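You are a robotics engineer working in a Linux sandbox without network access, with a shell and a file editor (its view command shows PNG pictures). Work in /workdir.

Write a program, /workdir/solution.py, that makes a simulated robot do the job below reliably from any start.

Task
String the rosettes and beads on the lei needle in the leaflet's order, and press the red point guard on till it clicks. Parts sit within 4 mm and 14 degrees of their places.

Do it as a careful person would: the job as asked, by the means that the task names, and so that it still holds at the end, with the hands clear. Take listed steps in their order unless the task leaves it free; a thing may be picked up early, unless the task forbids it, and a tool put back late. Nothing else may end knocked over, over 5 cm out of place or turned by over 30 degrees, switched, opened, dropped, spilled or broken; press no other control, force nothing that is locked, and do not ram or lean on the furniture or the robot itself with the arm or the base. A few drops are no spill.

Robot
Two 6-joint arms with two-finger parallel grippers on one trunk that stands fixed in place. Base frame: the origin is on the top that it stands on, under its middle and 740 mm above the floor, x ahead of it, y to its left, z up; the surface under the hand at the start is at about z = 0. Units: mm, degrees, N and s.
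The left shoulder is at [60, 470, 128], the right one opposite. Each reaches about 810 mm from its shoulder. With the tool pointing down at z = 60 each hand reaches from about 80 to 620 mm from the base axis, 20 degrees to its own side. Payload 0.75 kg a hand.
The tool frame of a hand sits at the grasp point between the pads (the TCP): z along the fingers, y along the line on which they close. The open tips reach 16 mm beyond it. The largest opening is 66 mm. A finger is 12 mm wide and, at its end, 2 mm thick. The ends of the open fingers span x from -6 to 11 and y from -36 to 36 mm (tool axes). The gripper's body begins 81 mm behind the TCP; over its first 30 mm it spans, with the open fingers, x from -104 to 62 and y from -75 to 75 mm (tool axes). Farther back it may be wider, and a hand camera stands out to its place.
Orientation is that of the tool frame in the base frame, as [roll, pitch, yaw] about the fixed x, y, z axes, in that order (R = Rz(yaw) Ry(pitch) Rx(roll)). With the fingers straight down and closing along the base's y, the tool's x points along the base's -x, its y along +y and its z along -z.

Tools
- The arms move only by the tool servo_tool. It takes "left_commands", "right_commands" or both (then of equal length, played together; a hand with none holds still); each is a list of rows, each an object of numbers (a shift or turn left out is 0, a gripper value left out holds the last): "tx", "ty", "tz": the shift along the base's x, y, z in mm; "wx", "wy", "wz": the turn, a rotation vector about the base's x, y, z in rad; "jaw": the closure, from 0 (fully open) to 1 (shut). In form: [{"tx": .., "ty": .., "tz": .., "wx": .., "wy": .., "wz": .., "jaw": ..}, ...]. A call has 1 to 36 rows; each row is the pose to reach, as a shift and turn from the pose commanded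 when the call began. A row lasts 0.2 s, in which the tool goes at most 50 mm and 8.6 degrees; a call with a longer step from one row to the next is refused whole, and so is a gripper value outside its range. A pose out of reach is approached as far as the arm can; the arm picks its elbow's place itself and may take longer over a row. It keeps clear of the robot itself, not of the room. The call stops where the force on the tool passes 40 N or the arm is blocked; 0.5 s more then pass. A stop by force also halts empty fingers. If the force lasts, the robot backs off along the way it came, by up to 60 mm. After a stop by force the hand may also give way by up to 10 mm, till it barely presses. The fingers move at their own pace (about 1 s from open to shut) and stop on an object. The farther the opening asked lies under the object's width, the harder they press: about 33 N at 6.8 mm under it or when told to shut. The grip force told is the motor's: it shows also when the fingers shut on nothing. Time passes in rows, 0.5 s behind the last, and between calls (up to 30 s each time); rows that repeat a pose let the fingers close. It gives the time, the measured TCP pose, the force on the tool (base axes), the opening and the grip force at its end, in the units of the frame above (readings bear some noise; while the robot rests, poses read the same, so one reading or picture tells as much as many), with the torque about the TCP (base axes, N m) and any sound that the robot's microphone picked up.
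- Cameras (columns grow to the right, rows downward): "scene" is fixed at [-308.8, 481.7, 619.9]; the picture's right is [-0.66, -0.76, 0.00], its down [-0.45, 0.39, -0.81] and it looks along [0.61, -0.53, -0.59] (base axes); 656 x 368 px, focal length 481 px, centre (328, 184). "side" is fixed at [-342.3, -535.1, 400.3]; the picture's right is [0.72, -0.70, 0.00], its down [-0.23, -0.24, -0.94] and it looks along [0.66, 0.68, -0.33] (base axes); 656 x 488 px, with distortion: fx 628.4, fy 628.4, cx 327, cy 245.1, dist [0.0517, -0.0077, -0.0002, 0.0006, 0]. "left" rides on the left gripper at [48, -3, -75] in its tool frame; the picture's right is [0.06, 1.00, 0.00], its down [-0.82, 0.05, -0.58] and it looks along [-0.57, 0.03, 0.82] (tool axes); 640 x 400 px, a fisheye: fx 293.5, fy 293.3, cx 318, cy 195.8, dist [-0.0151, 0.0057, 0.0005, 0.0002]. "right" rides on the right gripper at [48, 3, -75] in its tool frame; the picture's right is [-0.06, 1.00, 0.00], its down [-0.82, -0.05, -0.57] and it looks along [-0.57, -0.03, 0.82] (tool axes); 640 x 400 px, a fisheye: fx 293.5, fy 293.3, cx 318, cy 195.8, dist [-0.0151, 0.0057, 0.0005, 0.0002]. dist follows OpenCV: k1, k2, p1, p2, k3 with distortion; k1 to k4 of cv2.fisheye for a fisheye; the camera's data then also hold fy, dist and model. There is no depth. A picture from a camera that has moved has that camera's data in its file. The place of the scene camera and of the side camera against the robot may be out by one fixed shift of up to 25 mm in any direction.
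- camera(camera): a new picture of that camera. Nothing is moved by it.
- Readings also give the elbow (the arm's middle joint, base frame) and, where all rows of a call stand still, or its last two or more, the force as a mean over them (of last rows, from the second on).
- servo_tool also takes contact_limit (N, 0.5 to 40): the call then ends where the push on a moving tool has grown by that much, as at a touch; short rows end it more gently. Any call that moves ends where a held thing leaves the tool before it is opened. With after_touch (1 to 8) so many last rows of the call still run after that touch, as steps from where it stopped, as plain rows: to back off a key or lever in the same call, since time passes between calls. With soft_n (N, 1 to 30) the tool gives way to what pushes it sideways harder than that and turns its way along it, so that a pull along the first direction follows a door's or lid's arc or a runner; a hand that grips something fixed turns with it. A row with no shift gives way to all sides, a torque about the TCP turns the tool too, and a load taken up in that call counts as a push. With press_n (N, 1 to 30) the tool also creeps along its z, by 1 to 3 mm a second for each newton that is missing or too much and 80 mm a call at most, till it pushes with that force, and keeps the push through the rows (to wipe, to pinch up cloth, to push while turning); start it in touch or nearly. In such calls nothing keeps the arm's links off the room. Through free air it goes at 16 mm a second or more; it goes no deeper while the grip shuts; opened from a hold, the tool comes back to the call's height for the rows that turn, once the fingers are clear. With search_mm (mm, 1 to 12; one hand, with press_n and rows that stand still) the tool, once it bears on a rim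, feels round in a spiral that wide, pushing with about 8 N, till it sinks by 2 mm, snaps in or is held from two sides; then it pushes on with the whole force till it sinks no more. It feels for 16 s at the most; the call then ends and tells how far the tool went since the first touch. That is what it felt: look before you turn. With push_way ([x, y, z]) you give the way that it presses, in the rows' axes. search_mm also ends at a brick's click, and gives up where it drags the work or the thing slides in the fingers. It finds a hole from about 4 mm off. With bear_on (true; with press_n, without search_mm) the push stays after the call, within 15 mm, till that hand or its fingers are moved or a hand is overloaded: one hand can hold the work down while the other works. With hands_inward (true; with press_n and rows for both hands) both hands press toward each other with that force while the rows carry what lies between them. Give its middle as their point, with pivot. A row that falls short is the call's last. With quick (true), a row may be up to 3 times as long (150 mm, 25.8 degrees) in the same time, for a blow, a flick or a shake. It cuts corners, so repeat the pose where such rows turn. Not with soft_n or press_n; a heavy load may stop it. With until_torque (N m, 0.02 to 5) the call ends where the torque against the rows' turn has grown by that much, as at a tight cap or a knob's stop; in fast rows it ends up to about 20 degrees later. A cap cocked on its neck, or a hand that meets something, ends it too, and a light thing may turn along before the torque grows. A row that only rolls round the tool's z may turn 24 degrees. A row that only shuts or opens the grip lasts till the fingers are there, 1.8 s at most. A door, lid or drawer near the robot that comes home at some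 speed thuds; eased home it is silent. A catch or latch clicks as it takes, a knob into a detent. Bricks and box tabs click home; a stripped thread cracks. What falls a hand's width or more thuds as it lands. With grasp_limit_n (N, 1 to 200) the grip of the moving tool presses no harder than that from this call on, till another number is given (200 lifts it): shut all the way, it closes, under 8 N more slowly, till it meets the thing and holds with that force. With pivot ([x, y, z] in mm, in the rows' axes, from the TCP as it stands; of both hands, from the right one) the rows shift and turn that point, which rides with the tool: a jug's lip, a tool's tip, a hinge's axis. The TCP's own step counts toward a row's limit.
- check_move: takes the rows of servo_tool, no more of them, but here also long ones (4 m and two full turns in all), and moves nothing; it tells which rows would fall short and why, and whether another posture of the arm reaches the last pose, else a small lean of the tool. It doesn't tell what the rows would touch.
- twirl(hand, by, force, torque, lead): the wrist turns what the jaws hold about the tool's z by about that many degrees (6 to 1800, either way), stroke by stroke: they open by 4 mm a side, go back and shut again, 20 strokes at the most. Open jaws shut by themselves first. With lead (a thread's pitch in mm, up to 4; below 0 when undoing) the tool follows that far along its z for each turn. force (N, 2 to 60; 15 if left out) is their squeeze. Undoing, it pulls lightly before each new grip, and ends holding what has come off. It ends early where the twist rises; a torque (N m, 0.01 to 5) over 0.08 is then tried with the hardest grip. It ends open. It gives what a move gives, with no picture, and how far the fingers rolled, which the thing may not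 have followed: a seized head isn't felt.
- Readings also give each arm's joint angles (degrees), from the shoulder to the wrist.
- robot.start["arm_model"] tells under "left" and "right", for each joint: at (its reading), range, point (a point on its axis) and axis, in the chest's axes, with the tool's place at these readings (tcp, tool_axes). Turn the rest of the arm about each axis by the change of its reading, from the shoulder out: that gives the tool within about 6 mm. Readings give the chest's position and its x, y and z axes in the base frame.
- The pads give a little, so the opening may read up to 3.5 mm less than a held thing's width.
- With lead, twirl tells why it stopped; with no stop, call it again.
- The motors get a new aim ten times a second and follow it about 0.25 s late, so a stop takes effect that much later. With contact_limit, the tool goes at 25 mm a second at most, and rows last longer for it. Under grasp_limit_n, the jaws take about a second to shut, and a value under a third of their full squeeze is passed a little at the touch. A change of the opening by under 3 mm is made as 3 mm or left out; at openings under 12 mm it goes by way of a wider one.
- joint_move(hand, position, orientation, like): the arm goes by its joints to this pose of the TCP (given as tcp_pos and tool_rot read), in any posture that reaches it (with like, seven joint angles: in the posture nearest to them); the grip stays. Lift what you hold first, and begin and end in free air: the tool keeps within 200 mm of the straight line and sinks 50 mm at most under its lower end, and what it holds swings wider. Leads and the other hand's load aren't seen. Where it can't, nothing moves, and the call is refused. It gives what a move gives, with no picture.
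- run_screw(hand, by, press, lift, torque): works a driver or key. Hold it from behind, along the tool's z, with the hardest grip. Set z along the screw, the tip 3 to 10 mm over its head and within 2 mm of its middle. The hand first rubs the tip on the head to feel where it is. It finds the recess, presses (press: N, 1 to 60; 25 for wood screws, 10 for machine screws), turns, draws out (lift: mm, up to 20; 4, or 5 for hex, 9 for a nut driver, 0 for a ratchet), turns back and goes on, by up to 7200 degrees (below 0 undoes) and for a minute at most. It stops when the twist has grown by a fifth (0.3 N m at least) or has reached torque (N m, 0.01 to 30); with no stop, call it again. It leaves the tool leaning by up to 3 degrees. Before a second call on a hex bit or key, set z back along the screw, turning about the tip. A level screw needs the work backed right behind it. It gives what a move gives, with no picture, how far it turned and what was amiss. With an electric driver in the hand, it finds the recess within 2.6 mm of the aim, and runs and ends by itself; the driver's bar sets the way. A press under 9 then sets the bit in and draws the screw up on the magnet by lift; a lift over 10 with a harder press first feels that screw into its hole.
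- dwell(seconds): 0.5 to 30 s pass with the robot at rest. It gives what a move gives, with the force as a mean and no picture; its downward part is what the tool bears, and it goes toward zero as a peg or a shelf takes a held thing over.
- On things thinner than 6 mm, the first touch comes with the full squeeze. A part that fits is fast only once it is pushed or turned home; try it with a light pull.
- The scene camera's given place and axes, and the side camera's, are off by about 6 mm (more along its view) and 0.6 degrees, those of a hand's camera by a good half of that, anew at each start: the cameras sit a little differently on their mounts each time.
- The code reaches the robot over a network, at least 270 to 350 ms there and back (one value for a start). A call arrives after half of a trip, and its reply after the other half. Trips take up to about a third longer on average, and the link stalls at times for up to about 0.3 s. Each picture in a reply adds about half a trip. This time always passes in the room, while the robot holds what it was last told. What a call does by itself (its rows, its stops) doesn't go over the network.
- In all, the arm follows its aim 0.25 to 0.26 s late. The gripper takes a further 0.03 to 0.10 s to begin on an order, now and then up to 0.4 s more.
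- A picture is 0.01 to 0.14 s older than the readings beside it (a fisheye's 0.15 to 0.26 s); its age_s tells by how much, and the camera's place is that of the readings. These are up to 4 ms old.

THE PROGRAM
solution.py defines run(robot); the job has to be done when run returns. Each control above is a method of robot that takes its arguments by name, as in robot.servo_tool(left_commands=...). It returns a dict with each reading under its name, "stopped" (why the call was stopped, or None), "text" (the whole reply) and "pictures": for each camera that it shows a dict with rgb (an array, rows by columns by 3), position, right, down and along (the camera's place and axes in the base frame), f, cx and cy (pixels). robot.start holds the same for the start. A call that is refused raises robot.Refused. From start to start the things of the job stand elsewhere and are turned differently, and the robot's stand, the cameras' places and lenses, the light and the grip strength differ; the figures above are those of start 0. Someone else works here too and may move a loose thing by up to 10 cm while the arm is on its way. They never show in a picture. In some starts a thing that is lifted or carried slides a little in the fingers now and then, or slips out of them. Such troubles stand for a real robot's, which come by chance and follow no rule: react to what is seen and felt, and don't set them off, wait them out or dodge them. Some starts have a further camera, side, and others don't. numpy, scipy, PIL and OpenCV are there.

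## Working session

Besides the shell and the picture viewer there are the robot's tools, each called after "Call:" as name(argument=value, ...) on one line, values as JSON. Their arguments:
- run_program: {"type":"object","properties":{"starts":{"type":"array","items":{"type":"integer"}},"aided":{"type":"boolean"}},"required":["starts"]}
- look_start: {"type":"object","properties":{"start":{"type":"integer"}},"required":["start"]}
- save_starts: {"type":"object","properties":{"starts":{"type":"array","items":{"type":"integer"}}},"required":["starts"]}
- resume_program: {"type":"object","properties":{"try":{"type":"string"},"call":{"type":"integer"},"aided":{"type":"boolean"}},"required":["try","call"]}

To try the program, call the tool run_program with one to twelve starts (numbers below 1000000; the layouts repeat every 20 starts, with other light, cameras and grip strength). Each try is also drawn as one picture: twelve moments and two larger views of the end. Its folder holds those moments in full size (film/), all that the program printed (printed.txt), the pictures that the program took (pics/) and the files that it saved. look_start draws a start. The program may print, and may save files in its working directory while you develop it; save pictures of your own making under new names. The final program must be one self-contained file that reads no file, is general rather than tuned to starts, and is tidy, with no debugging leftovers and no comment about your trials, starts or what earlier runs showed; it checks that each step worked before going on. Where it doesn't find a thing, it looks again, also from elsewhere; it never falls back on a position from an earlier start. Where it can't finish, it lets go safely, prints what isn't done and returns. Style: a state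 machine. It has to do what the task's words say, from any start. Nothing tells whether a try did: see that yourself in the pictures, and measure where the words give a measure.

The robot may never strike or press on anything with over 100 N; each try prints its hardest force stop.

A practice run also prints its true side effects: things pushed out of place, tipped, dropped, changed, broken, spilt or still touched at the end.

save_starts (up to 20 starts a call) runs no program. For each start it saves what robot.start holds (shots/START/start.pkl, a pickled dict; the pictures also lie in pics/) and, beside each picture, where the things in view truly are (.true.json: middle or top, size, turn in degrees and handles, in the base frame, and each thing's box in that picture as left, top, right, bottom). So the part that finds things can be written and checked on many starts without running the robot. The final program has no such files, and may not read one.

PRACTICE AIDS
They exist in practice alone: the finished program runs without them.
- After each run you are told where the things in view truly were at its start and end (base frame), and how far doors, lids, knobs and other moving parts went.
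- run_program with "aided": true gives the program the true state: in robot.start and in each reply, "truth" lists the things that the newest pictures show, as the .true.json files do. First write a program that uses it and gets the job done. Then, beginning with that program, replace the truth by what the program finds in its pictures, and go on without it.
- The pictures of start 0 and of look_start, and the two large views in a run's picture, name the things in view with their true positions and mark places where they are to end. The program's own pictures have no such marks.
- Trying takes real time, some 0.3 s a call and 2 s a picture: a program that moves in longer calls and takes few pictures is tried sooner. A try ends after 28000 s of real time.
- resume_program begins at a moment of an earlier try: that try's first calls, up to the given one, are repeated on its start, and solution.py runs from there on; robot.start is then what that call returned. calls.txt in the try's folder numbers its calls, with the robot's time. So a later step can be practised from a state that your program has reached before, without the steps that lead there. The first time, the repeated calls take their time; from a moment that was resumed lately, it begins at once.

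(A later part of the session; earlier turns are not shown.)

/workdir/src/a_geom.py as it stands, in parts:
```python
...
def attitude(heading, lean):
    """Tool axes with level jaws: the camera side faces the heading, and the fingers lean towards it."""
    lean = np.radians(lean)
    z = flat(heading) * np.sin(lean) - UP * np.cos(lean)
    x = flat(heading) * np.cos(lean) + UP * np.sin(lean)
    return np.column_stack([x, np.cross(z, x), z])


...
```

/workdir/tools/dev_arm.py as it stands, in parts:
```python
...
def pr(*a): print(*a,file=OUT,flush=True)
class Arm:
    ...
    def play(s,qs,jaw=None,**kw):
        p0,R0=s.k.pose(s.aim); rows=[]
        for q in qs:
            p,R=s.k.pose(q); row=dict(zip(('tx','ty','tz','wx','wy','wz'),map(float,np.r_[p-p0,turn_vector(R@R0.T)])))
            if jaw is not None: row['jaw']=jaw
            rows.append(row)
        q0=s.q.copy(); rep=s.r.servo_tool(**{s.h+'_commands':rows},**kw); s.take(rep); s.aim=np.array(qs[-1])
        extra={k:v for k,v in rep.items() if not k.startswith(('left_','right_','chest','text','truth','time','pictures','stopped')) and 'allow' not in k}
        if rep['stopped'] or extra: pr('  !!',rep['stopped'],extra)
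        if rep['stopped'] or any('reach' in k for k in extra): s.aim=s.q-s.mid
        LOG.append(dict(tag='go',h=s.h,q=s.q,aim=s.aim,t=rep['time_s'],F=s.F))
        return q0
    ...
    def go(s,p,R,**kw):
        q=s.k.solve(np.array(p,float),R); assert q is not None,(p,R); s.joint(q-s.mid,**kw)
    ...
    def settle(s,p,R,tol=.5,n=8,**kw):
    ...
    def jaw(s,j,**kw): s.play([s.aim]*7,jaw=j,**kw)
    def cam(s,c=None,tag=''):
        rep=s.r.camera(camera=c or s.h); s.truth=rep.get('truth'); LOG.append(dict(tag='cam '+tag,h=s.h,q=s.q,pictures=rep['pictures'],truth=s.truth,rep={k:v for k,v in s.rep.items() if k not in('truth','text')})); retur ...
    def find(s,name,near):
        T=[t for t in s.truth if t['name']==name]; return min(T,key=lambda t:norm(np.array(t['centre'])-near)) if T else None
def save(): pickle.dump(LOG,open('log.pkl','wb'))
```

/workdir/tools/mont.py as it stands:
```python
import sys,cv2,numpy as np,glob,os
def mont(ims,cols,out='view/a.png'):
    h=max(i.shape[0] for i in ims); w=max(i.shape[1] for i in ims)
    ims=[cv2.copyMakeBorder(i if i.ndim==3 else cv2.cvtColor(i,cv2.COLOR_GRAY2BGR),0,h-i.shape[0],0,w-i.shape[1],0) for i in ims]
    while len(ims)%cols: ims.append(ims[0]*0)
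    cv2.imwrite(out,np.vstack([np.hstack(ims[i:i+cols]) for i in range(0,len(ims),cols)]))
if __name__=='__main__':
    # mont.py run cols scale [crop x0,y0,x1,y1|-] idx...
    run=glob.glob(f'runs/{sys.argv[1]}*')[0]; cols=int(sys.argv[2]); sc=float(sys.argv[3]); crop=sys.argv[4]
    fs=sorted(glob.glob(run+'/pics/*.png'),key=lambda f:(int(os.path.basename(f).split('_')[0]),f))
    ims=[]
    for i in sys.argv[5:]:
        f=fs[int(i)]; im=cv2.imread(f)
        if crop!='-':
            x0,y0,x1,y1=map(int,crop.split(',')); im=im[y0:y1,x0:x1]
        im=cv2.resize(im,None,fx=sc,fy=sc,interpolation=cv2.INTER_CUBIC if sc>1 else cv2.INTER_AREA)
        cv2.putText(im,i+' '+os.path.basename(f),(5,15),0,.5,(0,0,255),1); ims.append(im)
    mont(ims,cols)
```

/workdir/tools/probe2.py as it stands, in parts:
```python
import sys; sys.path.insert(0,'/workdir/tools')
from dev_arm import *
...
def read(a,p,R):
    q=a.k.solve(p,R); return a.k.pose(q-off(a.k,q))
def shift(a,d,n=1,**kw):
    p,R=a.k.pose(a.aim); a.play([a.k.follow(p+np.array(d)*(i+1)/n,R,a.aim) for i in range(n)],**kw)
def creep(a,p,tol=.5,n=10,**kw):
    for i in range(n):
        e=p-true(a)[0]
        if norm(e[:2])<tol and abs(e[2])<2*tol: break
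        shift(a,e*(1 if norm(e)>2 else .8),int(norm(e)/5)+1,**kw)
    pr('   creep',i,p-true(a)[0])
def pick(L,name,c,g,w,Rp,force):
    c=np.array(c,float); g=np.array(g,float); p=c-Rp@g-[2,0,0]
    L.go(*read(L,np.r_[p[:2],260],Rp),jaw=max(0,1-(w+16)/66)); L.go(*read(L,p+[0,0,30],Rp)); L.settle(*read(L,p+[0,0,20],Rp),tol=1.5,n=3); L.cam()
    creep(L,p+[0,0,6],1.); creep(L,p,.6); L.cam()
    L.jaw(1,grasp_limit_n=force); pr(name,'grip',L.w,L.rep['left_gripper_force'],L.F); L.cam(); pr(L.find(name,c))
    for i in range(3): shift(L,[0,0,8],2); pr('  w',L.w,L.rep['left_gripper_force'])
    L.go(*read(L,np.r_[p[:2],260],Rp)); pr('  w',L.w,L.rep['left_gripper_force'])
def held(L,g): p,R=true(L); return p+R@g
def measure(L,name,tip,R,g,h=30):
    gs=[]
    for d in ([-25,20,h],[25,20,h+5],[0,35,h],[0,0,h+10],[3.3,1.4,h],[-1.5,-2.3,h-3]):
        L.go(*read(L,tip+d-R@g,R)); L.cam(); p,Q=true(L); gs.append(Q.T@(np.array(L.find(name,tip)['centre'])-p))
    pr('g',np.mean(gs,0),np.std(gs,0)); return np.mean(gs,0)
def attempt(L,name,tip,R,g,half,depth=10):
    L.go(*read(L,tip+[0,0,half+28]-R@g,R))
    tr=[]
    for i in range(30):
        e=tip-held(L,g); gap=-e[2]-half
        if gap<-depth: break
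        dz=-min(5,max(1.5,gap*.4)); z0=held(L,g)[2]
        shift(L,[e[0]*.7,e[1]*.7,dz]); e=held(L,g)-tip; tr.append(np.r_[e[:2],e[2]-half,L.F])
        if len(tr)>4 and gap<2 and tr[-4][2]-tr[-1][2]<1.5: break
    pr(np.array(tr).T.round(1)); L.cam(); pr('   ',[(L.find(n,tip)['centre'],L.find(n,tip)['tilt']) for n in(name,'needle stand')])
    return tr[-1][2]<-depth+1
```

```bash
cd /workdir; cut -c1-170 runs/010_start0/out.txt | sed 's/  */ /g' | head -190
```

```text
 creep 3 [-0.16 -0.93 1.6 ]
 creep 8 [-0.22 -0.55 0.8 ]
green bead grip 16.2 33.4 [ 1.4 -1. 1.1]
{'name': 'green bead', 'centre': [310.0, 81.0, 16.0], 'size': [18.0, 18.0, 14.0], 'yaw': -11.0, 'tilt': 0, 'foot_top_z': [9.0, 23.0]}
 w 16.2 32.9
 w 16.2 32.7
 w 16.2 32.7
 w 16.2 33.1
g [-0.96 -2.82 12.21] [0.36 0.32 0.43]
offset [0, 0]
[[ -3.6 -3.2 -0.2 -0.1 0.4 0.5 0.4 0.5 0.8 1.2 1.4 -0. 0.3 -0.1 -0.4 -0.5]
 [ -1.5 -3. -0.5 0.1 0.3 0.7 0.9 0.9 0.8 0.7 0.4 -0.3 -0.7 -0.4 -0.2 0.2]
 [ 25.6 24.9 18. 13. 9.2 5.9 3.1 1.8 -0.2 -1.3 -3.1 -4.8 -5.6 -7.4 -9.2 -12.1]
 [ 0.7 0.8 0.5 -0.8 0. 0.1 -0.3 -0.3 -0.5 0.6 0.3 0.6 0.5 0.4 0.1 1.8]
 [ 0.6 -0.6 -0.7 -0.7 -0.8 -0.8 0.8 -0.3 -1.4 -0.2 0.4 -0.4 -0.7 0.4 -0.3 -1. ]
 [ 0.3 1.8 0.9 1. 1.1 0.9 0.4 -0.2 1.2 0.8 1.8 1.8 1.6 1.6 1.1 1.9]]
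 [([209.0, 50.0, 192.0], 2), ([210.0, 50.0, 103.0], 0)]
ok True
offset [1, 0]
[[ -4.1 -1.8 -0.4 -0.5 -0.1 0.4 0. 0.1 0.2 0.2 0. 0.2 0.1 0.1 0.1 0.1 -0.1 -0. ]
 [ -2.4 -1.8 0.3 0.5 0.5 -0.2 0.2 -0.6 0.1 -0.2 -0.1 0.4 0.3 0.1 0.1 0.3 -0.2 -0.4]
 [ 22.6 19. 12.6 8.1 5.9 5.3 3.3 3.3 0.7 0. -0.8 -3.4 -3.9 -4.9 -6.2 -7.4 -9.7 -11.2]
 [ -0.1 1.1 0.3 -0.2 0. -0.4 -0.5 0.2 0.2 1.1 0.2 0.7 1.5 0.7 0.7 -0.5 -0.1 -0.2]
 [ -1.5 -1.4 -2.4 -1.8 -1.4 -0.8 -2. -0.3 -0.9 -0.3 -0.9 -1.1 -0.5 -0.7 0.2 -1.4 0.3 -1.5]
 [ -0.5 0.9 1.4 0.5 0.3 1.1 0.3 1.4 0.2 1.4 1. 1.5 1.2 1.5 1.1 1.8 1.2 1.8]]
 [([211.0, 50.0, 193.0], 2), ([210.0, 50.0, 103.0], 0)]
ok True
offset [0, 1.5]
[[ -4.8 -1.6 -0.4 0.1 0. 0.4 0.4 0.8 0.8 1.3 1.3 0.5 0.6 0.4 0.3 -0.3 -0.3]
 [ -2.8 -0.8 -0.5 -0.4 0.4 0.1 0.5 0.2 0.4 -0. -0.2 -0.3 -0.2 -0.5 -0.4 -0.3 -0.5]
 [ 21.8 17.2 13.4 10.4 5.9 4. 2.5 2. 0.7 0.2 -1.3 -3.5 -4.9 -6. -7.6 -9. -10.4]
 [ -0.5 1.2 1.2 -0.2 1.3 0.7 -0.2 0.8 1.2 -0.4 -0.2 0.3 0.4 1.4 1.3 2.3 1.7]
 [ -1.8 -3.5 -2.4 -2. -1.5 -1.9 -1.3 -0.5 -1.5 -1. -1.2 -0.7 -3.6 -3.4 -4.8 -5.1 -5.9]
 [ -0.2 1. 0.9 0.9 0.5 1. 1.6 0.6 -0.1 1.8 1.2 1.1 2.2 1.6 2.7 2.4 2.4]]
 [([210.0, 51.0, 194.0], 2), ([210.0, 50.0, 103.0], 0)]
ok True
offset [-2, 0]
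[[ -4. -0.6 -0.7 -0.1 0.6 1. 0.8 1.2 1.3 1.4 1.1 1.3 1.5 1.4 1.2 1.4 1.5 1.3]
 [ -3. -0.9 -0.7 0.5 0.5 0.5 0.9 0.4 0.7 0.3 0.4 0.4 0.5 0.5 0.7 0.4 0.4 0.4]
 [ 24.3 18.5 14.1 7.8 7.2 4.5 2.8 2.9 1.1 0.2 -1.7 -3. -4.5 -5.8 -7.8 -8.9 -9.8 -11.3]
 [ 0.3 0.4 0.7 0.1 0.7 0. 0.2 0.8 0. 0.1 1.4 1.5 2.1 2. 3. 3. 3.2 3.4]
 [ -0.4 -2.2 -2. -1.6 -2.7 -1.4 -2.1 -0.8 -1.2 -0.7 -0.6 -0.9 -1. 0.3 0.3 0. -0.3 -0.4]
 [ -0.5 0.8 0.3 0.6 2.1 1.3 1.2 1.6 0. 1.4 1.4 1.5 1.6 1.5 1.8 0.5 1.5 2.7]]
 [([209.0, 50.0, 193.0], 2), ([210.0, 51.0, 103.0], 0)]
ok True
offset [2, 0]
[[-2. -0.2 0.3 0.6 0.6 1.1 0.9 0.3 -0. -0.5 -0.9 -0.9 -0.9]
 [ 0.1 -2. -0.4 0.1 0.4 0.2 0.2 -0. -0.9 -0.5 -0.7 -0.7 -0.7]
 [22.6 24.1 17.1 11.6 8.2 5.6 3.8 2.3 1.6 -0.3 -0.6 -0.6 -0.7]
 [-0.1 -0.3 -0.4 0.7 0.4 0.4 0.8 0.3 -0.3 0.4 0.3 -0.4 -0.1]
 [ 1.7 -0.7 -1.2 0.6 -1.4 -1.2 -0.9 -0.7 -0.6 0.9 2. 1.4 1.8]
 [-0.5 2. 0.8 0.6 1.2 1. 0.8 1.2 0.7 4. 5.9 4.4 8.1]]
 [([211.0, 49.0, 203.0], 2), ([210.0, 51.0, 103.0], 0)]
ok False
offset [0, -2.5]
[[-3.3 -2.4 -1. -0.1 0.4 0.2 0.1 0.5 0.6 0.9 1.1 1.2]
 [-3. -1. -0.3 -0.5 -0.3 0.4 0.7 0.1 0.2 -0.3 -0.8 -0.9]
 [25.4 18.5 14.6 12.3 7.4 4.6 2.4 2.4 1.7 0.3 0.3 0.3]
 [-0.1 0. 1. 0.8 -0.1 -0.1 0.5 0.1 0.7 0. 0.1 -0.1]
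 [-1.5 -1.3 -2. -1.2 -0.8 -0.8 -1.9 -0.7 0.2 -0.2 -0.1 0.6]
 [ 1.1 1.3 0.9 1. 1.1 1.2 1.1 1.5 2.2 3.1 5.3 6.9]]
 [([211.0, 46.0, 204.0], 2), ([210.0, 51.0, 103.0], 0)]
ok False
offset [3, 0]
[[-3.4 -2.1 -0.7 -0. 0. -0.1 0.1 0.2 0.3 0.7 0.7 0.6]
 [-3.3 -1.4 0.1 -0.5 0. 0.1 0.3 0.3 0.7 -0.1 -0.3 -0.4]
 [23. 16.4 10.6 9.1 7. 4. 3.3 2.3 0.1 0.2 0.1 0.1]
 [ 0.9 0.6 1. 1.2 0.9 0.6 0.8 1.4 -0.5 0.4 0.5 0. ]
 [-1.5 -2.1 -2.2 -0.8 -1.7 -1.7 -1. -1.8 -1.6 -1.2 -0.5 -0.5]
 [ 1.1 1.5 1.4 1.1 1.2 0.1 0.7 0.9 2.9 4.1 5.3 6. ]]
 [([213.0, 50.0, 204.0], 2), ([210.0, 51.0, 103.0], 0)]
ok False
offset [0, 0]
[[-4.2 -1.7 0. -0. -0.3 0. -0.1 0. 0. 0.2 0.3 0.4]
 [-2.8 -1.1 -0.7 -0.7 0.2 -0. 0.5 0.7 0.5 0.2 0.1 -0.1]
 [21.6 16.5 13.8 9.7 5.5 4.6 2.4 0.3 -0.7 -1. -1.5 -1.9]
 [-0.2 0.4 0.6 0.2 0.2 1.3 0.7 1.4 0.4 -0.5 0. 0.1]
 [-2.1 -2.3 -1.4 -1.1 -1.2 -1.6 -2.4 -1. -1.3 -0.8 -0.8 -1.2]
 [ 0.2 1.1 1.2 0.5 1.8 1.3 1.2 1.2 0.5 0.8 0.5 1. ]]
 [([210.0, 50.0, 202.0], 2), ([210.0, 51.0, 103.0], 0)]
ok False
[[ -3.4 -2.6 0.1 -0.2 -0.6 -0.2 0. 0.1 0.2 0.7 0.8 0.9 0.6 0.8 0.3 0.1 -0. -0.1 -0.2 -0.8 -0.7 -0.3 -0.3 -0.5]
 [ -2.6 -2.2 -1.3 -0.4 0.8 -0.5 -0.3 0.4 0.6 0.7 0.1 0.4 0.5 0.7 0.9 -0.2 -0.3 -0.1 -0. 0.1 0. 0. -0.1 -0.2]
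 [ 21.3 17.5 15.1 9.8 4.8 5. 3.8 1.4 0.4 -0.7 -2. -3.2 -5.3 -6.5 -7.4 -7.1 -8.5 -10.1 -11.8 -13.6 -14.1 -14.8 -16.3 -18. ]
 [ -1.3 1.3 0.9 0.9 0.8 0.6 0.3 0.4 0.2 1.4 -0.2 0.3 0.4 0.7 1.1 0.8 -0.4 -0.2 0.7 0.6 -0.6 0.3 -0.6 -1. ]
 [ -1.4 -2.1 -0.5 -1.5 -2.4 -1.6 -1.5 -1.8 -1.2 -0.8 0.1 0.1 -1.1 -1.1 -0.3 0.4 -0.6 0.3 0. -0.5 0.7 0. 3. 1. ]
 [ -0.2 1.4 0.7 1.2 1.1 1.2 1.3 1.4 0.7 0.7 1.1 1.5 1.1 0.9 1.8 0.5 1.9 0.6 0.6 1.8 1.9 1.5 2.4 2.2]]
 [([209.0, 50.0, 186.0], 2), ([210.0, 50.0, 103.0], 0)]
 !! None {'heard': 'thud'}
 [([210.0, 50.0, 42.0], 0), ([210.0, 50.0, 103.0], 0)]
 creep 1 [-0.65 0.01 -0.11]
 creep 9 [ 0.56 -0.02 -0.19]
blue rosette grip 37.4 24.1 [-0.2 0.5 0.2]
{'name': 'blue rosette', 'centre': [269.0, 175.0, 22.0], 'size': [48.0, 48.0, 8.0], 'yaw': -92.0, 'tilt': 0, 'foot_top_z': [17.0, 26.0]}
 w 46.5 13.1
 w 46.5 13.7
 w 46.5 13.5
 w 46.5 13.7
g [-1.12 -2.65 10.72] [0.44 0.44 0.36]
offset [0, 0]
[[ -3.6 -1.7 -0.6 -0.1 0.2 1. 0.7 0.6 1.2 0.9 1. -0.6 -0.8 -0.8 -0.5 -0.3 -0.6]
 [ -2.5 -1.5 -0.5 0.8 0.3 -0.8 0.2 0.8 0.1 0.4 0.2 -0.4 0.4 0.4 -0.8 -0.9 -0.4]
 [ 24.6 19.6 13.8 7.9 7.1 6.7 3.5 0.1 0.2 -2.6 -2.6 -4. -6.7 -7.1 -8.7 -9.1 -11.2]
 [ 0.4 -0.4 0.6 0.8 0.7 1.2 1.3 1. -0.6 0.1 0.1 1.1 0.4 0.4 -0.1 -0.5 1. ]
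 [ -2. -1.8 -1.5 -1.3 0.2 -0.8 -0.6 -0.6 -0.4 -0.7 -0.4 0.3 -0.3 -0.2 1.3 0.3 -1. ]
 [ 1.6 0.6 0.8 0.9 2. 1.8 1.9 1.1 0.9 1.1 1.1 2.2 1. 1.6 0.9 2.1 0.5]]
 [([209.0, 50.0, 190.0], 1), ([210.0, 50.0, 103.0], 0)]
ok True
offset [1, 0]
[[ -2.7 -3. -0.4 0.2 0.4 0.5 0.6 0.7 0.8 -0. -0.4 -0.3 -0.3 -0.5 -0.6 -0.6 -0.3 -0.5 -0.6]
 [ -2.1 -2.3 -1.5 -0. 0.3 0.1 0.2 0.1 0.4 0.2 0.4 -0.1 0. -0.2 0.2 -0. 0.4 -0.2 -0.5]
 [ 20.1 16.4 12.3 6.6 3.5 3. 1.7 1.1 -0.2 -1.2 -3.3 -3.3 -4.8 -5.4 -6.8 -7.3 -8.5 -9.3 -10.3]
 [ 1.1 1.4 0.4 0.8 1.3 0.4 0.6 1.6 0.7 0.1 1.1 -0.3 -0.5 0.3 0.5 0.4 0.4 -1.7 -2.3]
 [ -1.7 -2.1 -1.7 -2.2 -1.8 -1.5 -2.6 -1.2 -1.9 -1.1 -2.2 -1. -0.1 -1.7 -1.2 0. -0.6 0.9 1.3]
 [ 0.2 1. 0.9 -0.3 1. 0.9 1.2 1.4 1.7 0. 1.4 1.1 1.3 2. 0.7 1.3 1.7 2.1 2.4]]
 [([210.0, 50.0, 191.0], 1), ([210.0, 51.0, 103.0], 0)]
ok True
offset [0, 1.5]
[[ -3.5 -3.1 0.4 -0.2 0. -0. 0.2 0.5 0.5 0.5 0.3 0.4 0. 0. -0.1 -0.1 -0.2 -0.3 -0.1]
 [ -1.9 -3. -1.2 -0.1 -0.5 -0.3 0.4 -0.2 0.3 -0.2 -0.3 -0.6 -0.4 -0.4 -0.5 -0.3 -0.3 -0.3 -0.1]
 [ 17.3 16.3 12. 6. 4.7 3.3 1.7 1.8 0.6 0. -2.1 -2.9 -5.5 -6. -7.3 -8.3 -8.9 -10. -10.8]
 [ 0.5 0.6 0.5 0.9 0.3 0.4 0.5 -0.1 1.1 0. -0.4 0.1 0.5 0.1 0.4 1.3 1.7 1. 0.4]
 [ -1. -1.7 -1.3 -1.9 -1.8 -1.5 -2.1 -1.7 -1.2 -0.8 -0.7 -1.6 -4. -5. -4.2 -5.9 -4.4 -4.2 -5.2]
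 [ -0.2 1.2 2.2 1.9 0.9 0.8 0.2 1.1 1.5 1.1 1.1 1.5 2.5 1.8 2.1 2.6 1.7 2.5 2.1]]
 [([210.0, 52.0, 190.0], 1), ([210.0, 51.0, 103.0], 0)]
ok True
offset [-2, 0]
[[ -3.7 -2.2 0.5 0.3 0.3 0.4 0.6 0.4 0.5 0.7 1. 0.9 0.8 1. 0.8 0.8]
 [ -2.4 -2.3 -0.9 0.3 0.4 0.2 -0.1 0.4 0.7 0.4 -0. -0.5 0.2 0.6 0.5 0.6]
 [ 20.9 18.4 14.1 7.9 5.3 4.3 3.2 0.9 -0.8 -0.8 -2.2 -2.3 -5. -6.9 -8.4 -10.2]
 [ -0.7 0.4 -0.1 0.1 1. 0.2 0.3 0.4 1.1 0.5 1.2 0.7 1. 1.4 1.1 1.2]
 [ -0.7 -1.2 -2.1 -2.4 -1.6 -1.5 -0.2 -1.3 -0.1 -1.2 -0.5 0.5 -0.5 0. -0.8 -1.3]
 [ 0.9 0.7 0.6 0.9 1.1 1. 1.4 1.5 0.9 1.4 0.9 0.8 1.2 2.8 1.7 1.8]]
 [([209.0, 51.0, 191.0], 1), ([209.0, 51.0, 103.0], 0)]
ok True
offset [2, 0]
[[-1.7 0.5 0.7 1. 0.4 0.4 0.3 0.3 0.8 1. 1. 0.8]
 [-1.3 -1.4 -0.8 -0.7 0.8 0.6 0.9 0.6 -0.1 -0.3 -0.8 -1.3]
 [23.6 22.4 17.2 12.9 6.2 4. 2.4 2.1 1.4 0.2 0.2 0.2]
 [-1.1 -0.1 0.9 0.3 -0.3 0.5 0.6 0.6 0.6 -0.6 0.1 1.1]
 [ 0.5 0.4 -0.2 -0.2 -1.3 -1.1 -0.2 -1.6 0. 1.1 1.9 1. ]
 [-0.1 0.5 1.8 1. 0.8 1. 0.3 1.5 1.3 3.2 6.2 9. ]]
 [([213.0, 49.0, 201.0], 1), ([209.0, 51.0, 103.0], 0)]
ok False
offset [0, -2.5]
[[-4.6 -1.5 -1.1 0.8 1.2 1.5 1.6 1.2 1.3 1.3 1.3]
 [-3.3 -1.8 -0.2 0.3 0.5 0.1 0.4 0.8 0.1 -0.6 -0.7]
 [25.6 21.4 14.7 11.8 7.4 4.9 3. 1.3 0.4 0.5 0.5]
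 [-0.6 -0.1 0.4 0. 0.1 1.3 0.5 0.4 1.2 1.4 0.8]
 [-0.1 -0.5 -1.8 -0.7 -0.3 -0.9 0.2 -0.8 0.4 1.2 0.9]
 [ 0.7 0.7 1.5 1.2 1.1 0. 0.4 1.6 3.2 6.4 6.6]]
 [([211.0, 47.0, 201.0], 1), ([209.0, 51.0, 103.0], 0)]
ok False
offset [3, 0]
[[-3.5 -1.6 0.5 0.5 0.3 1. 1.1 0.9 1. 1. 1.1]
 [-2.8 -1.4 0.1 0.3 0.5 0.3 0.4 0.4 -0.2 -0.5 -0.5]
 [22.1 17.5 11.9 9. 5. 4. 2.8 1.1 0.2 0.2 0.2]
 [ 0. 1.3 0.9 0.7 0.7 0.1 0.1 1.1 0.3 1.7 1.8]
 [-1.7 -2.5 -2.3 -1.2 -1.9 -1.4 -0.7 -0.9 -0.1 -0.1 -0.9]
 [ 0. 0.6 1.4 1.3 0.7 0.9 -0.2 1.4 3. 3.7 6.1]]
 [([214.0, 50.0, 201.0], 1), ([209.0, 51.0, 103.0], 0)]
ok False
offset [0, 0]
[[ -2.4 -3.3 -0.1 -0.7 0.4 0.7 0.9 0.9 0.8 1.1 0.6 0.3 -0.1 0.1 -0.6 -0.6 -1.3]
 [ -2.4 -2.1 -0.5 0.4 0.3 0.2 -0.1 0.2 0.4 0.2 0.2 0.4 0.1 -0.3 0.1 -0.1 0.3]
 [ 20.7 16.5 12.7 7.1 5.9 4.1 4. 1.5 0.4 -0.3 -2.2 -4.5 -5.4 -5.6 -7.5 -8.5 -10.1]
 [ 1.8 1.5 0.5 0.1 0. 0.1 0.2 0.1 0.7 -0.8 0.2 0.3 0.7 0.8 0.2 0.1 0.7]
 [ -2.5 -1.5 -2. -1.4 -2.8 -1.5 -0.5 -1.5 -1.5 1. -0.5 -1.3 -0.5 -0.3 -1.4 -0.9 0.1]
 [ 1.5 0.3 1.2 1.3 1.9 1.4 0.8 1.2 0.7 3.6 1.6 1. 0.6 1.1 0.8 1. 1. ]]
 [([209.0, 51.0, 191.0], 1), ([209.0, 51.0, 103.0], 0)]
ok True
[[-3.8 -1.1 -0.1 -0.5 -0.6 -0.2 -0. 0.4 0.3 0.4]
 [-3.1 -1.5 -0.8 0.2 0.5 0.5 0.6 0. -0.2 -0.2]
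 [21.9 17.6 12.6 6.5 4.6 3.1 2.1 2.1 1.3 1. ]
 [ 0.4 1.2 -0.1 0.3 -0.5 0.8 1.3 -0.4 -0.1 1.1]
 [-0.8 -2. -2.1 -1.5 -2.5 -2.1 -0.5 -0.1 -1.4 -1.4]
 [ 0. 0.6 1.3 0.5 0.7 0.7 0.5 0.7 1.5 1. ]]
 [([210.0, 50.0, 202.0], 1), ([209.0, 51.0, 103.0], 0)]
 !! None {'heard': 'thud'}
 [([209.0, 51.0, 53.0], 0), ([209.0, 51.0, 103.0], 0)]
```

```bash
cd /workdir; cat > solution.py <<'E'
import sys; sys.path.insert(0,'/workdir/tools')
from probe2 import *
def run(robot):
    L=Arm(robot,'left'); Rr=Arm(robot,'right')
    Rr.go([280,-330,300],attitude(180,0))
    tip=np.array([210,50,197.]); name='point guard'
    L.go([280,200,290],attitude(180,0)); L.go([280,200,290],attitude(110,0))
    Rp=attitude(54,-32); c=np.array([319,134,16.]); g=np.array([0,-2.5,12.5])
    L.go(*read(L,c+[-20,0,200],attitude(54,0))); L.cam()
    L.go(*read(L,c+[-20,0,120],attitude(54,0))); L.cam()
    p=c-Rp@g
    L.go(*read(L,p+[0,0,80],Rp),jaw=.5); L.cam(); L.go(*read(L,p+[0,0,30],Rp)); L.settle(*read(L,p+[0,0,20],Rp),tol=1.5,n=3); L.cam()
    creep(L,p+[0,0,6],1.); creep(L,p,.6); L.cam(); L.cam('side'); L.cam('scene')
    L.jaw(1,grasp_limit_n=200); pr(name,'grip',L.w,L.rep['left_gripper_force'],L.F); L.cam(); pr(L.find(name,c))
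    shift(L,[0,0,60],4); L.go(*read(L,[280,200,290],attitude(54,0))); L.go(*read(L,[280,200,290],attitude(180,0))); 
    R=attitude(-85,58); L.go(*read(L,[230,100,290],attitude(-85,30))); L.go(*read(L,[230,100,270],R))
    g=measure(L,name,tip,R,g,35)
    Rr.go([215,-100,215],attitude(100,-0),jaw=0) if 0 else None
    ok=attempt(L,name,tip,R,g,10.5,4); L.cam('side')
    for i in range(24):
        e=tip-held(L,g); shift(L,[e[0]*.7,e[1]*.7,-1.5]); pr(i,held(L,g)-tip,L.F,L.w,L.rep.get('heard'))
        if i%4==3: L.cam(); pr('   ',[(L.find(n,tip)['centre'],L.find(n,tip)['tilt']) for n in(name,'needle stand')])
        if L.rep.get('heard') or L.F[2]>30: break
    L.cam(); L.cam('side');pr('   ',[(L.find(n,tip)['centre'],L.find(n,tip)['tilt']) for n in(name,'needle stand')])
    L.jaw(.5); L.cam(); shift(L,[0,0,50],4); L.cam(); pr('   ',[(L.find(n,tip)['centre'],L.find(n,tip)['tilt']) for n in(name,'needle stand')])
    save()
E
```

```text
(no output)
```

Call:
run_program(starts=[0], aided=true)

```text
start 0: the program ran to its end; ended at 121 s after 101 calls; force stops 1, the hardest at 41 N; side effects: none; picture: runs/011_start0/film.png
truly, at the start (base frame, mm): large black bead middle [265.0, -276.0, 20.0], turned 78.0 degrees; blue rosette middle [180.0, 335.0, 21.0], turned -90.0 degrees; purple bead middle [137.0, -42.0, 16.0], turned 47.0 degrees; pink rosette middle [180.0, 175.0, 21.0], turned -90.0 degrees; green bead middle [181.0, -295.0, 7.0], turned 61.0 degrees; white rosette middle [180.0, 255.0, 21.0], turned -90.0 degrees; large black bead middle [312.0, -226.0, 20.0], turned -68.0 degrees; pink rosette middle [270.0, 255.0, 21.0], turned -90.0 degrees; purple bead middle [386.0, 50.0, 7.0], turned 171.0 degrees; white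 rosette middle [270.0, 335.0, 21.0], turned -90.0 degrees; green bead middle [313.0, 82.0, 16.0], turned -11.0 degrees; blue rosette middle [270.0, 175.0, 21.0], turned -90.0 degrees; point guard middle [319.0, 134.0, 16.0], turned 54.0 degrees; lei needle board middle [245.0, 50.0, 12.0], turned -90.0 degrees; needle stand middle [210.0, 50.0, 103.0], turned -90.0 degrees; lei leaflet middle [532.0, 117.0, 133.0], turned -90.0 degrees
truly, at the end (base frame, mm): large black bead middle [265.0, -276.0, 20.0], turned 78.0 degrees; blue rosette middle [180.0, 335.0, 21.0], turned -90.0 degrees; purple bead middle [137.0, -42.0, 16.0], turned 47.0 degrees; pink rosette middle [180.0, 175.0, 21.0], turned -90.0 degrees; green bead middle [181.0, -295.0, 7.0], turned 61.0 degrees; white rosette middle [180.0, 255.0, 21.0], turned -90.0 degrees; large black bead middle [312.0, -226.0, 20.0], turned -68.0 degrees; pink rosette middle [270.0, 255.0, 21.0], turned -90.0 degrees; purple bead middle [386.0, 50.0, 7.0], turned 171.0 degrees; white rosette middle [270.0, 335.0, 21.0], turned -90.0 degrees; green bead middle [313.0, 82.0, 16.0], turned -11.0 degrees; blue rosette middle [270.0, 175.0, 21.0], turned -90.0 degrees; point guard middle [210.0, 50.0, 198.0], turned 133.0 degrees; needle stand middle [210.0, 49.0, 103.0], turned -90.0 degrees; lei needle board middle [245.0, 50.0, 12.0], turned -90.0 degrees; lei leaflet middle [532.0, 117.0, 133.0], turned -90.0 degrees
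```

```bash
cd /workdir; d=$(ls -d runs/* | tail -1); cut -c1-170 $d/out.txt | sed 's/  */ /g' | head -90; ls $d/pics/*.png | xargs -n1 basename | tr '\n' ' '
```

```text
 creep 2 [-0.45 -0.55 1.36]
 !! stopped in row 1 (left hand): the force on the tool passed its limit at 41 N (the readings are from after the stop); the commanded pose is now the measured one {'sto
 creep 9 [-0.92 0.01 -3.37]
 !! None {'stops so far': '1, the hardest at 41 N'}
point guard grip 12.9 32.7 [-0.1 -0.4 1.2]
{'name': 'point guard', 'centre': [323.0, 131.0, 16.0], 'size': [14.0, 14.0, 21.0], 'yaw': -35.0, 'tilt': 89, 'foot_top_z': [6.0, 26.0]}
 !! None {'stops so far': '1, the hardest at 41 N'}
 !! None {'stops so far': '1, the hardest at 41 N'}
 !! None {'stops so far': '1, the hardest at 41 N'}
 !! None {'stops so far': '1, the hardest at 41 N'}
 !! None {'stops so far': '1, the hardest at 41 N'}
 !! None {'stops so far': '1, the hardest at 41 N'}
 !! None {'stops so far': '1, the hardest at 41 N'}
 !! None {'stops so far': '1, the hardest at 41 N'}
 !! None {'stops so far': '1, the hardest at 41 N'}
 !! None {'stops so far': '1, the hardest at 41 N'}
 !! None {'stops so far': '1, the hardest at 41 N'}
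g [-2.82 -3.16 15.08] [0.54 0.32 0.3 ]
 !! None {'stops so far': '1, the hardest at 41 N'}
 !! None {'stops so far': '1, the hardest at 41 N'}
 !! None {'stops so far': '1, the hardest at 41 N'}
 !! None {'stops so far': '1, the hardest at 41 N'}
 !! None {'stops so far': '1, the hardest at 41 N'}
 !! None {'stops so far': '1, the hardest at 41 N'}
 !! None {'stops so far': '1, the hardest at 41 N'}
 !! None {'stops so far': '1, the hardest at 41 N'}
 !! None {'stops so far': '1, the hardest at 41 N'}
 !! None {'stops so far': '1, the hardest at 41 N'}
 !! None {'stops so far': '1, the hardest at 41 N'}
 !! None {'stops so far': '1, the hardest at 41 N'}
 !! None {'stops so far': '1, the hardest at 41 N'}
 !! None {'stops so far': '1, the hardest at 41 N'}
 !! None {'stops so far': '1, the hardest at 41 N'}
[[ 4.4 1.6 -0.1 -0.1 -0.4 -0.4 -0.3 -0.7 -1.5 -2.1 -1.5 -1.2 -0.3 -0.2]
 [ 0.1 -0. 1. 0.8 0. -0.3 -0.6 -0.8 -0.6 -0.4 -0.3 -0.3 -0.5 -0.6]
 [22.7 18.8 13.9 12.4 10.2 5.5 3.6 2.5 1.2 0.4 -0.3 -2.7 -4. -6. ]
 [ 0.6 0.6 0.1 -0.1 0.4 0.8 0.2 1. -0.1 0.4 0.5 0.4 -1.1 -1.7]
 [-1.4 -2.6 -0.9 -0.7 -0.9 -0.2 -0.1 -0.6 0.5 0.1 0. -0.1 3. 3.4]
 [-0.2 0.8 0.3 1.6 1.7 0.6 1.3 1.3 1.4 2. 2.1 1.6 3.4 2.2]]
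 [([210.0, 50.0, 201.0], 4), ([210.0, 50.0, 103.0], 0)]
 !! None {'stops so far': '1, the hardest at 41 N'}
0 [-0.48 -0.53 3.58] [-0.5 0.4 1.4] 12.9 None
 !! None {'stops so far': '1, the hardest at 41 N'}
1 [-0.22 -0.32 2.48] [-0.6 -0.4 1.9] 12.9 None
 !! None {'stops so far': '1, the hardest at 41 N'}
2 [-0.04 -0.27 2.33] [-0.9 0.5 2.8] 12.9 None
 !! None {'stops so far': '1, the hardest at 41 N'}
3 [-0.03 -0.37 2.34] [-2. 2. 4.] 12.9 None
 [([210.0, 50.0, 199.0], 4), ([210.0, 50.0, 103.0], 0)]
 !! None {'stops so far': '1, the hardest at 41 N'}
4 [ 0.03 -0.41 2.29] [-1.9 2.9 4.4] 12.9 None
 !! None {'stops so far': '1, the hardest at 41 N'}
5 [ 0.12 -0.51 2.1 ] [-1.4 2.3 7. ] 12.9 None
 !! None {'stops so far': '1, the hardest at 41 N'}
6 [ 0.22 -0.45 2.06] [-1.2 -0.3 7.7] 12.9 None
 !! None {'stops so far': '1, the hardest at 41 N'}
7 [ 0.33 -0.5 2.02] [-0.2 0.5 8.8] 12.9 None
 [([210.0, 50.0, 199.0], 5), ([210.0, 50.0, 103.0], 0)]
 !! None {'stops so far': '1, the hardest at 41 N'}
8 [ 0.33 -0.59 1.93] [-2.3 1.4 8.8] 12.9 None
 !! None {'stops so far': '1, the hardest at 41 N'}
9 [ 0.14 -0.49 1.95] [-0.1 1.3 9.7] 12.9 None
 !! None {'stops so far': '1, the hardest at 41 N'}
10 [ 0.15 -0.54 1.92] [-1.8 2.2 10.3] 12.9 None
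 !! None {'stops so far': '1, the hardest at 41 N'}
11 [ 0.25 -0.52 1.92] [-0.3 0.8 10.2] 12.9 None
 [([210.0, 50.0, 199.0], 5), ([210.0, 49.0, 103.0], 0)]
 !! None {'stops so far': '1, the hardest at 41 N'}
12 [ 0.28 -0.62 1.86] [-0.8 1.9 12.9] 12.9 None
 !! None {'stops so far': '1, the hardest at 41 N'}
13 [ 0.26 -0.57 1.81] [-0.8 2.6 11.8] 12.9 None
 !! None {'stops so far': '1, the hardest at 41 N'}
14 [ 0.17 -0.8 1.69] [-0.9 3.8 14. ] 12.9 None
 !! None {'stops so far': '1, the hardest at 41 N'}
15 [ 0.3 -0.75 1.66] [-0.6 2.4 14.1] 12.9 None
 [([210.0, 50.0, 198.0], 6), ([210.0, 49.0, 103.0], 0)]
 !! None {'stops so far': '1, the hardest at 41 N'}
16 [ 0.51 -0.65 1.29] [ 0. -0.1 14.7] 12.9 None
 !! None {'stops so far': '1, the hardest at 41 N'}
17 [ 0.55 -0.64 1.32] [-1. 2.3 15. ] 12.9 None
 !! None {'stops so far': '1, the hardest at 41 N'}
18 [ 0.55 -0.58 1.27] [-0.7 -0.7 16.7] 12.9 None
 !! None {'stops so far': '1, the hardest at 41 N'}
19 [ 0.57 -0.59 1.33] [-0.5 1. 16.9] 12.9 None
 [([210.0, 50.0, 198.0], 7), ([210.0, 49.0, 103.0], 0)]
 !! None {'stops so far': '1, the hardest at 41 N'}
20 [ 0.6 -0.68 1.27] [-0.4 0.4 17.4] 12.9 None
 !! None {'stops so far': '1, the hardest at 41 N'}
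21 [ 0.73 -0.66 1.09] [-0.1 1.3 18.6] 12.9 None
 !! None {'stops so far': '1, the hardest at 41 N'}
000_left.png 000_right.png 000_scene.png 000_side.png 006_left.png 008_left.png 011_left.png 017_left.png 033_left.png 034_side.png 035_scene.png 037_left.png 047_left.png 049_left.png 052_left.png 054_left.png 056_left.png 059_left.png 077_left.png 079_side.png 084_left.png 090_left.png 096_left.png 102_left.png 108_left.png 113_left.png 114_left.png 116_side.png 118_left.png 120_left.png 
```

```bash
cd /workdir; d=$(ls -d runs/* | tail -1); tail -8 $d/out.txt | cut -c1-150; python3 tools/mont.py 011 3 0.8 - 4 6 7 8 9 11 12 15 19 25 27 29; sed -i "s/and 'allow' not in k}/and 'allow' not in k and 'so far' not in k}/" tools/dev_arm.py
```

```text
22 [ 0.75 -0.71  1.05] [-0.1  0.1 19.8] 12.9 None
  !! None {'stops so far': '1, the hardest at 41 N'}
23 [ 0.77 -0.67  1.15] [ 0.5 -2.6 19.3] 12.9 None
    [([210.0, 50.0, 198.0], 8), ([210.0, 49.0, 103.0], 0)]
    [([210.0, 50.0, 198.0], 8), ([210.0, 49.0, 103.0], 0)]
  !! None {'stops so far': '1, the hardest at 41 N'}
  !! None {'stops so far': '1, the hardest at 41 N'}
    [([210.0, 50.0, 198.0], 7), ([210.0, 49.0, 103.0], 0)]
```

View /workdir/view/a.png

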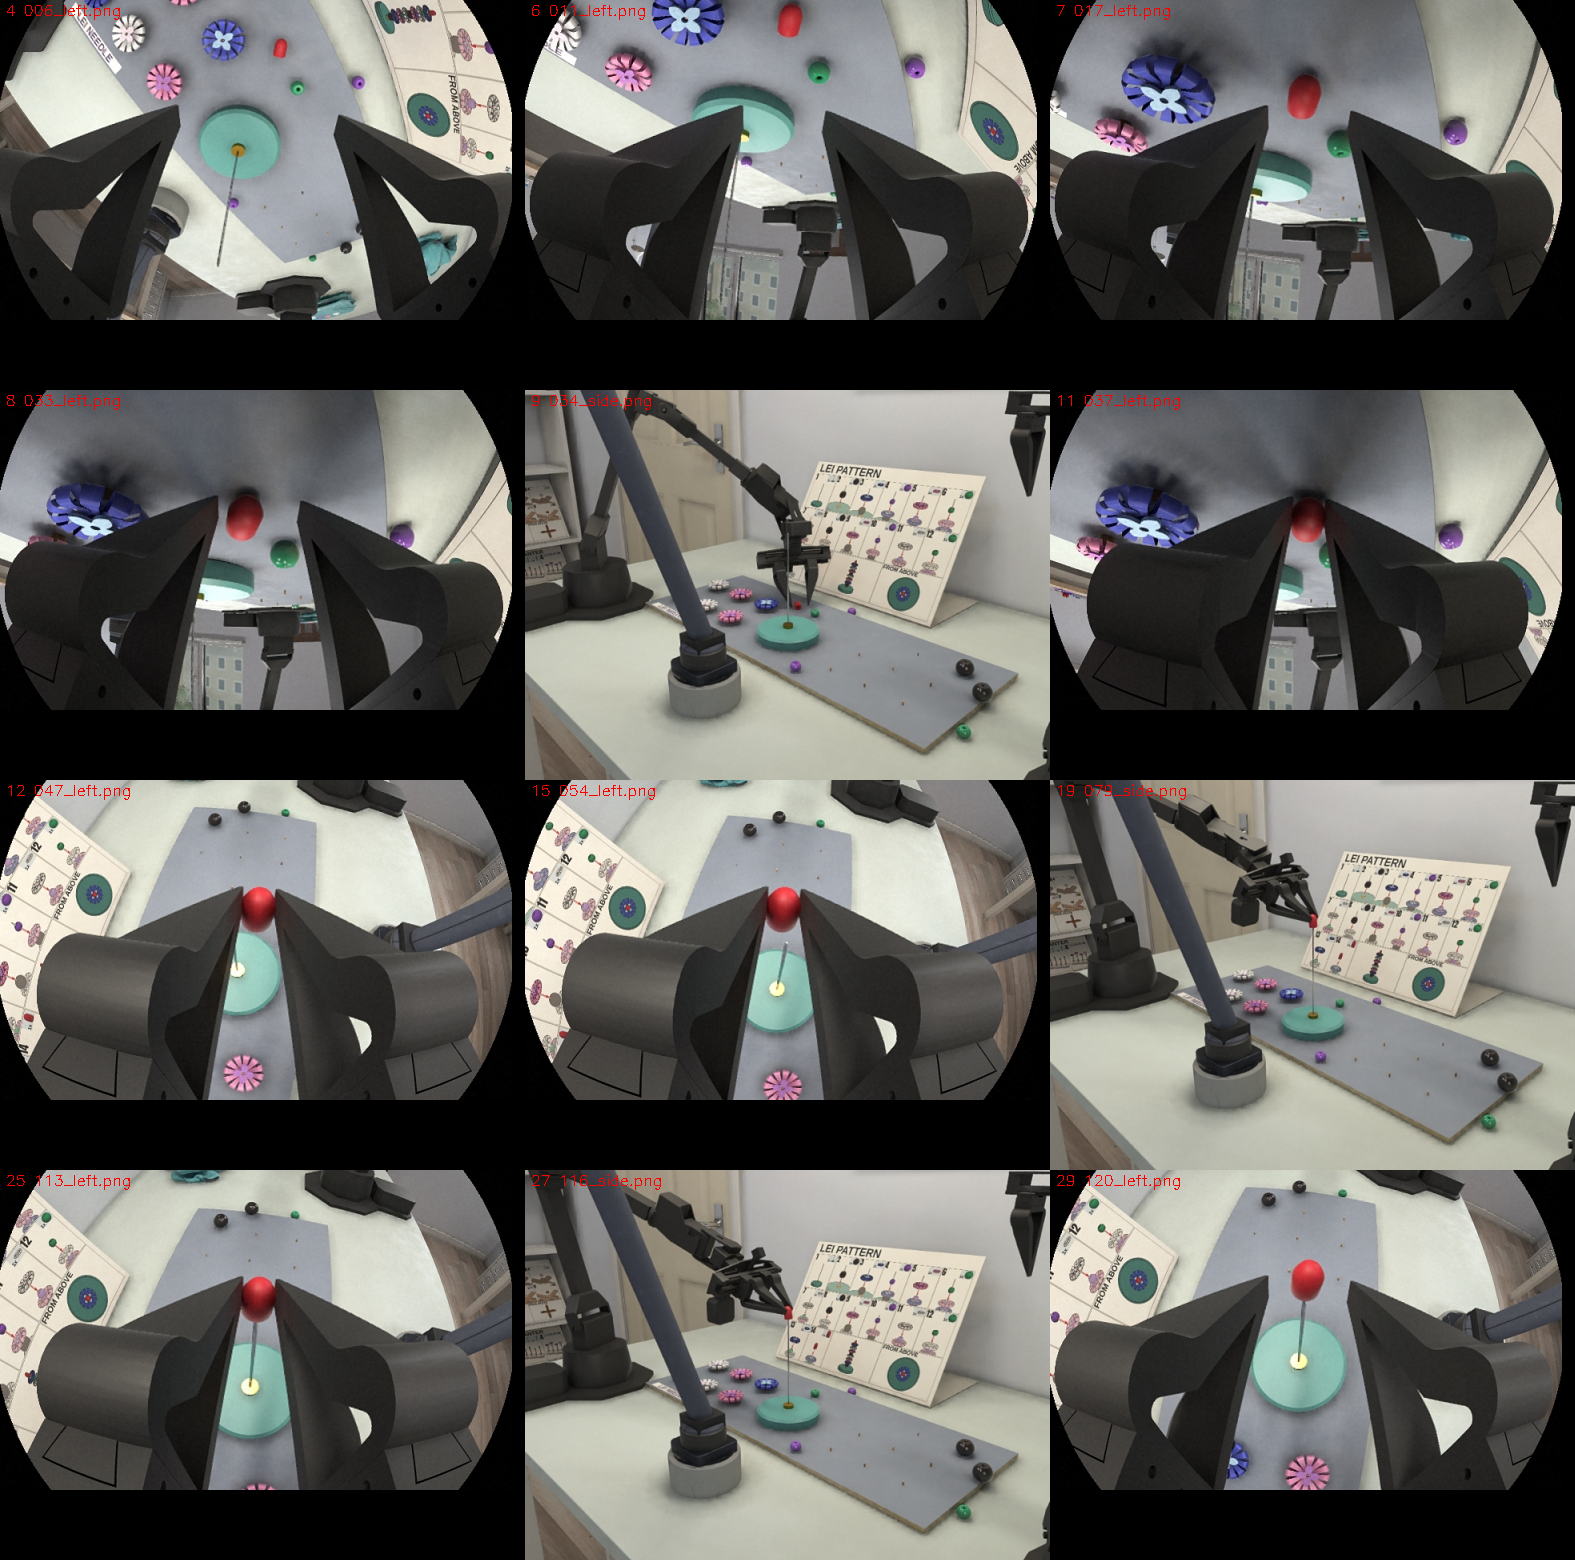

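```bash
cd /workdir; d=$(ls -d runs/* | tail -1); sed -n '76,86p;110,121p' $d/calls.txt | cut -c1-150; cat > solution.py <<'E'
import sys; sys.path.insert(0,'/workdir/tools')
from probe2 import *
def run(robot):
    L=Arm(robot,'left'); tip=np.array([210,50,197.]); name='point guard'; g=np.array([-2.82,-3.16,15.08])
    for i in range(40):
        e=tip-held(L,g); shift(L,[e[0]*.7,e[1]*.7,-2.5]); pr(i,held(L,g)-tip,L.F,L.w,L.rep.get('heard'))
        if i%4==3: L.cam(); pr('   ',[(L.find(n,tip)['centre'],L.find(n,tip)['tilt']) for n in(name,'needle stand')])
        if L.rep.get('heard') or L.F[2]>36 or L.rep['stopped']: break
    L.cam(); L.cam('side');pr('   ',[(L.find(n,tip)['centre'],L.find(n,tip)['tilt']) for n in(name,'needle stand')])
    pr(L.rep['text'])
    save()
E
```

```text
76 97.9 s servo_tool
77 99.0 s servo_tool
78 100.0 s servo_tool
79 101.0 s servo_tool
80 101.2 s camera
81 102.4 s servo_tool
82 103.4 s servo_tool
83 104.4 s servo_tool
84 105.4 s servo_tool
85 105.9 s camera
86 107.0 s servo_tool
```

```bash
cd /workdir; d=$(ls -d runs/* | tail -1); sed -n '92,101p' $d/calls.txt | cut -c1-150
```

```text
92 112.5 s servo_tool
93 113.5 s servo_tool
94 114.5 s servo_tool
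95 114.8 s camera
96 115.2 s camera
97 115.6 s camera
98 118.1 s servo_tool
99 118.4 s camera
100 120.2 s servo_tool
101 120.5 s camera
```

Call:
resume_program(try="runs/011_start0", call=86, aided=true)

```text
start 0: the program ran to its end; ended at 128 s after 24 calls; force stops 1, the hardest at 41 N; side effects: none; picture: runs/012_start0/film.png
truly, at the start (base frame, mm): large black bead middle [265.0, -276.0, 20.0], turned 78.0 degrees; blue rosette middle [180.0, 335.0, 21.0], turned -90.0 degrees; purple bead middle [137.0, -42.0, 16.0], turned 47.0 degrees; pink rosette middle [180.0, 175.0, 21.0], turned -90.0 degrees; green bead middle [181.0, -295.0, 7.0], turned 61.0 degrees; white rosette middle [180.0, 255.0, 21.0], turned -90.0 degrees; large black bead middle [312.0, -226.0, 20.0], turned -68.0 degrees; pink rosette middle [270.0, 255.0, 21.0], turned -90.0 degrees; purple bead middle [386.0, 50.0, 7.0], turned 171.0 degrees; white rosette middle [270.0, 335.0, 21.0], turned -90.0 degrees; green bead middle [313.0, 82.0, 16.0], turned -11.0 degrees; blue rosette middle [270.0, 175.0, 21.0], turned -90.0 degrees; point guard middle [319.0, 134.0, 16.0], turned 54.0 degrees; lei needle board middle [245.0, 50.0, 12.0], turned -90.0 degrees; needle stand middle [210.0, 50.0, 103.0], turned -90.0 degrees; lei leaflet middle [532.0, 117.0, 133.0], turned -90.0 degrees
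truly, at the end (base frame, mm): large black bead middle [265.0, -276.0, 20.0], turned 78.0 degrees; blue rosette middle [180.0, 335.0, 21.0], turned -90.0 degrees; purple bead middle [137.0, -42.0, 16.0], turned 47.0 degrees; pink rosette middle [180.0, 175.0, 21.0], turned -90.0 degrees; green bead middle [181.0, -295.0, 7.0], turned 61.0 degrees; white rosette middle [180.0, 255.0, 21.0], turned -90.0 degrees; large black bead middle [312.0, -226.0, 20.0], turned -68.0 degrees; pink rosette middle [270.0, 255.0, 21.0], turned -90.0 degrees; purple bead middle [386.0, 50.0, 7.0], turned 171.0 degrees; white rosette middle [270.0, 335.0, 21.0], turned -90.0 degrees; green bead middle [313.0, 82.0, 16.0], turned -11.0 degrees; blue rosette middle [270.0, 175.0, 21.0], turned -90.0 degrees; point guard middle [210.0, 49.0, 199.0], turned 128.0 degrees; needle stand middle [210.0, 49.0, 103.0], turned -90.0 degrees; lei needle board middle [245.0, 50.0, 12.0], turned -90.0 degrees; lei leaflet middle [532.0, 117.0, 133.0], turned -90.0 degrees
```

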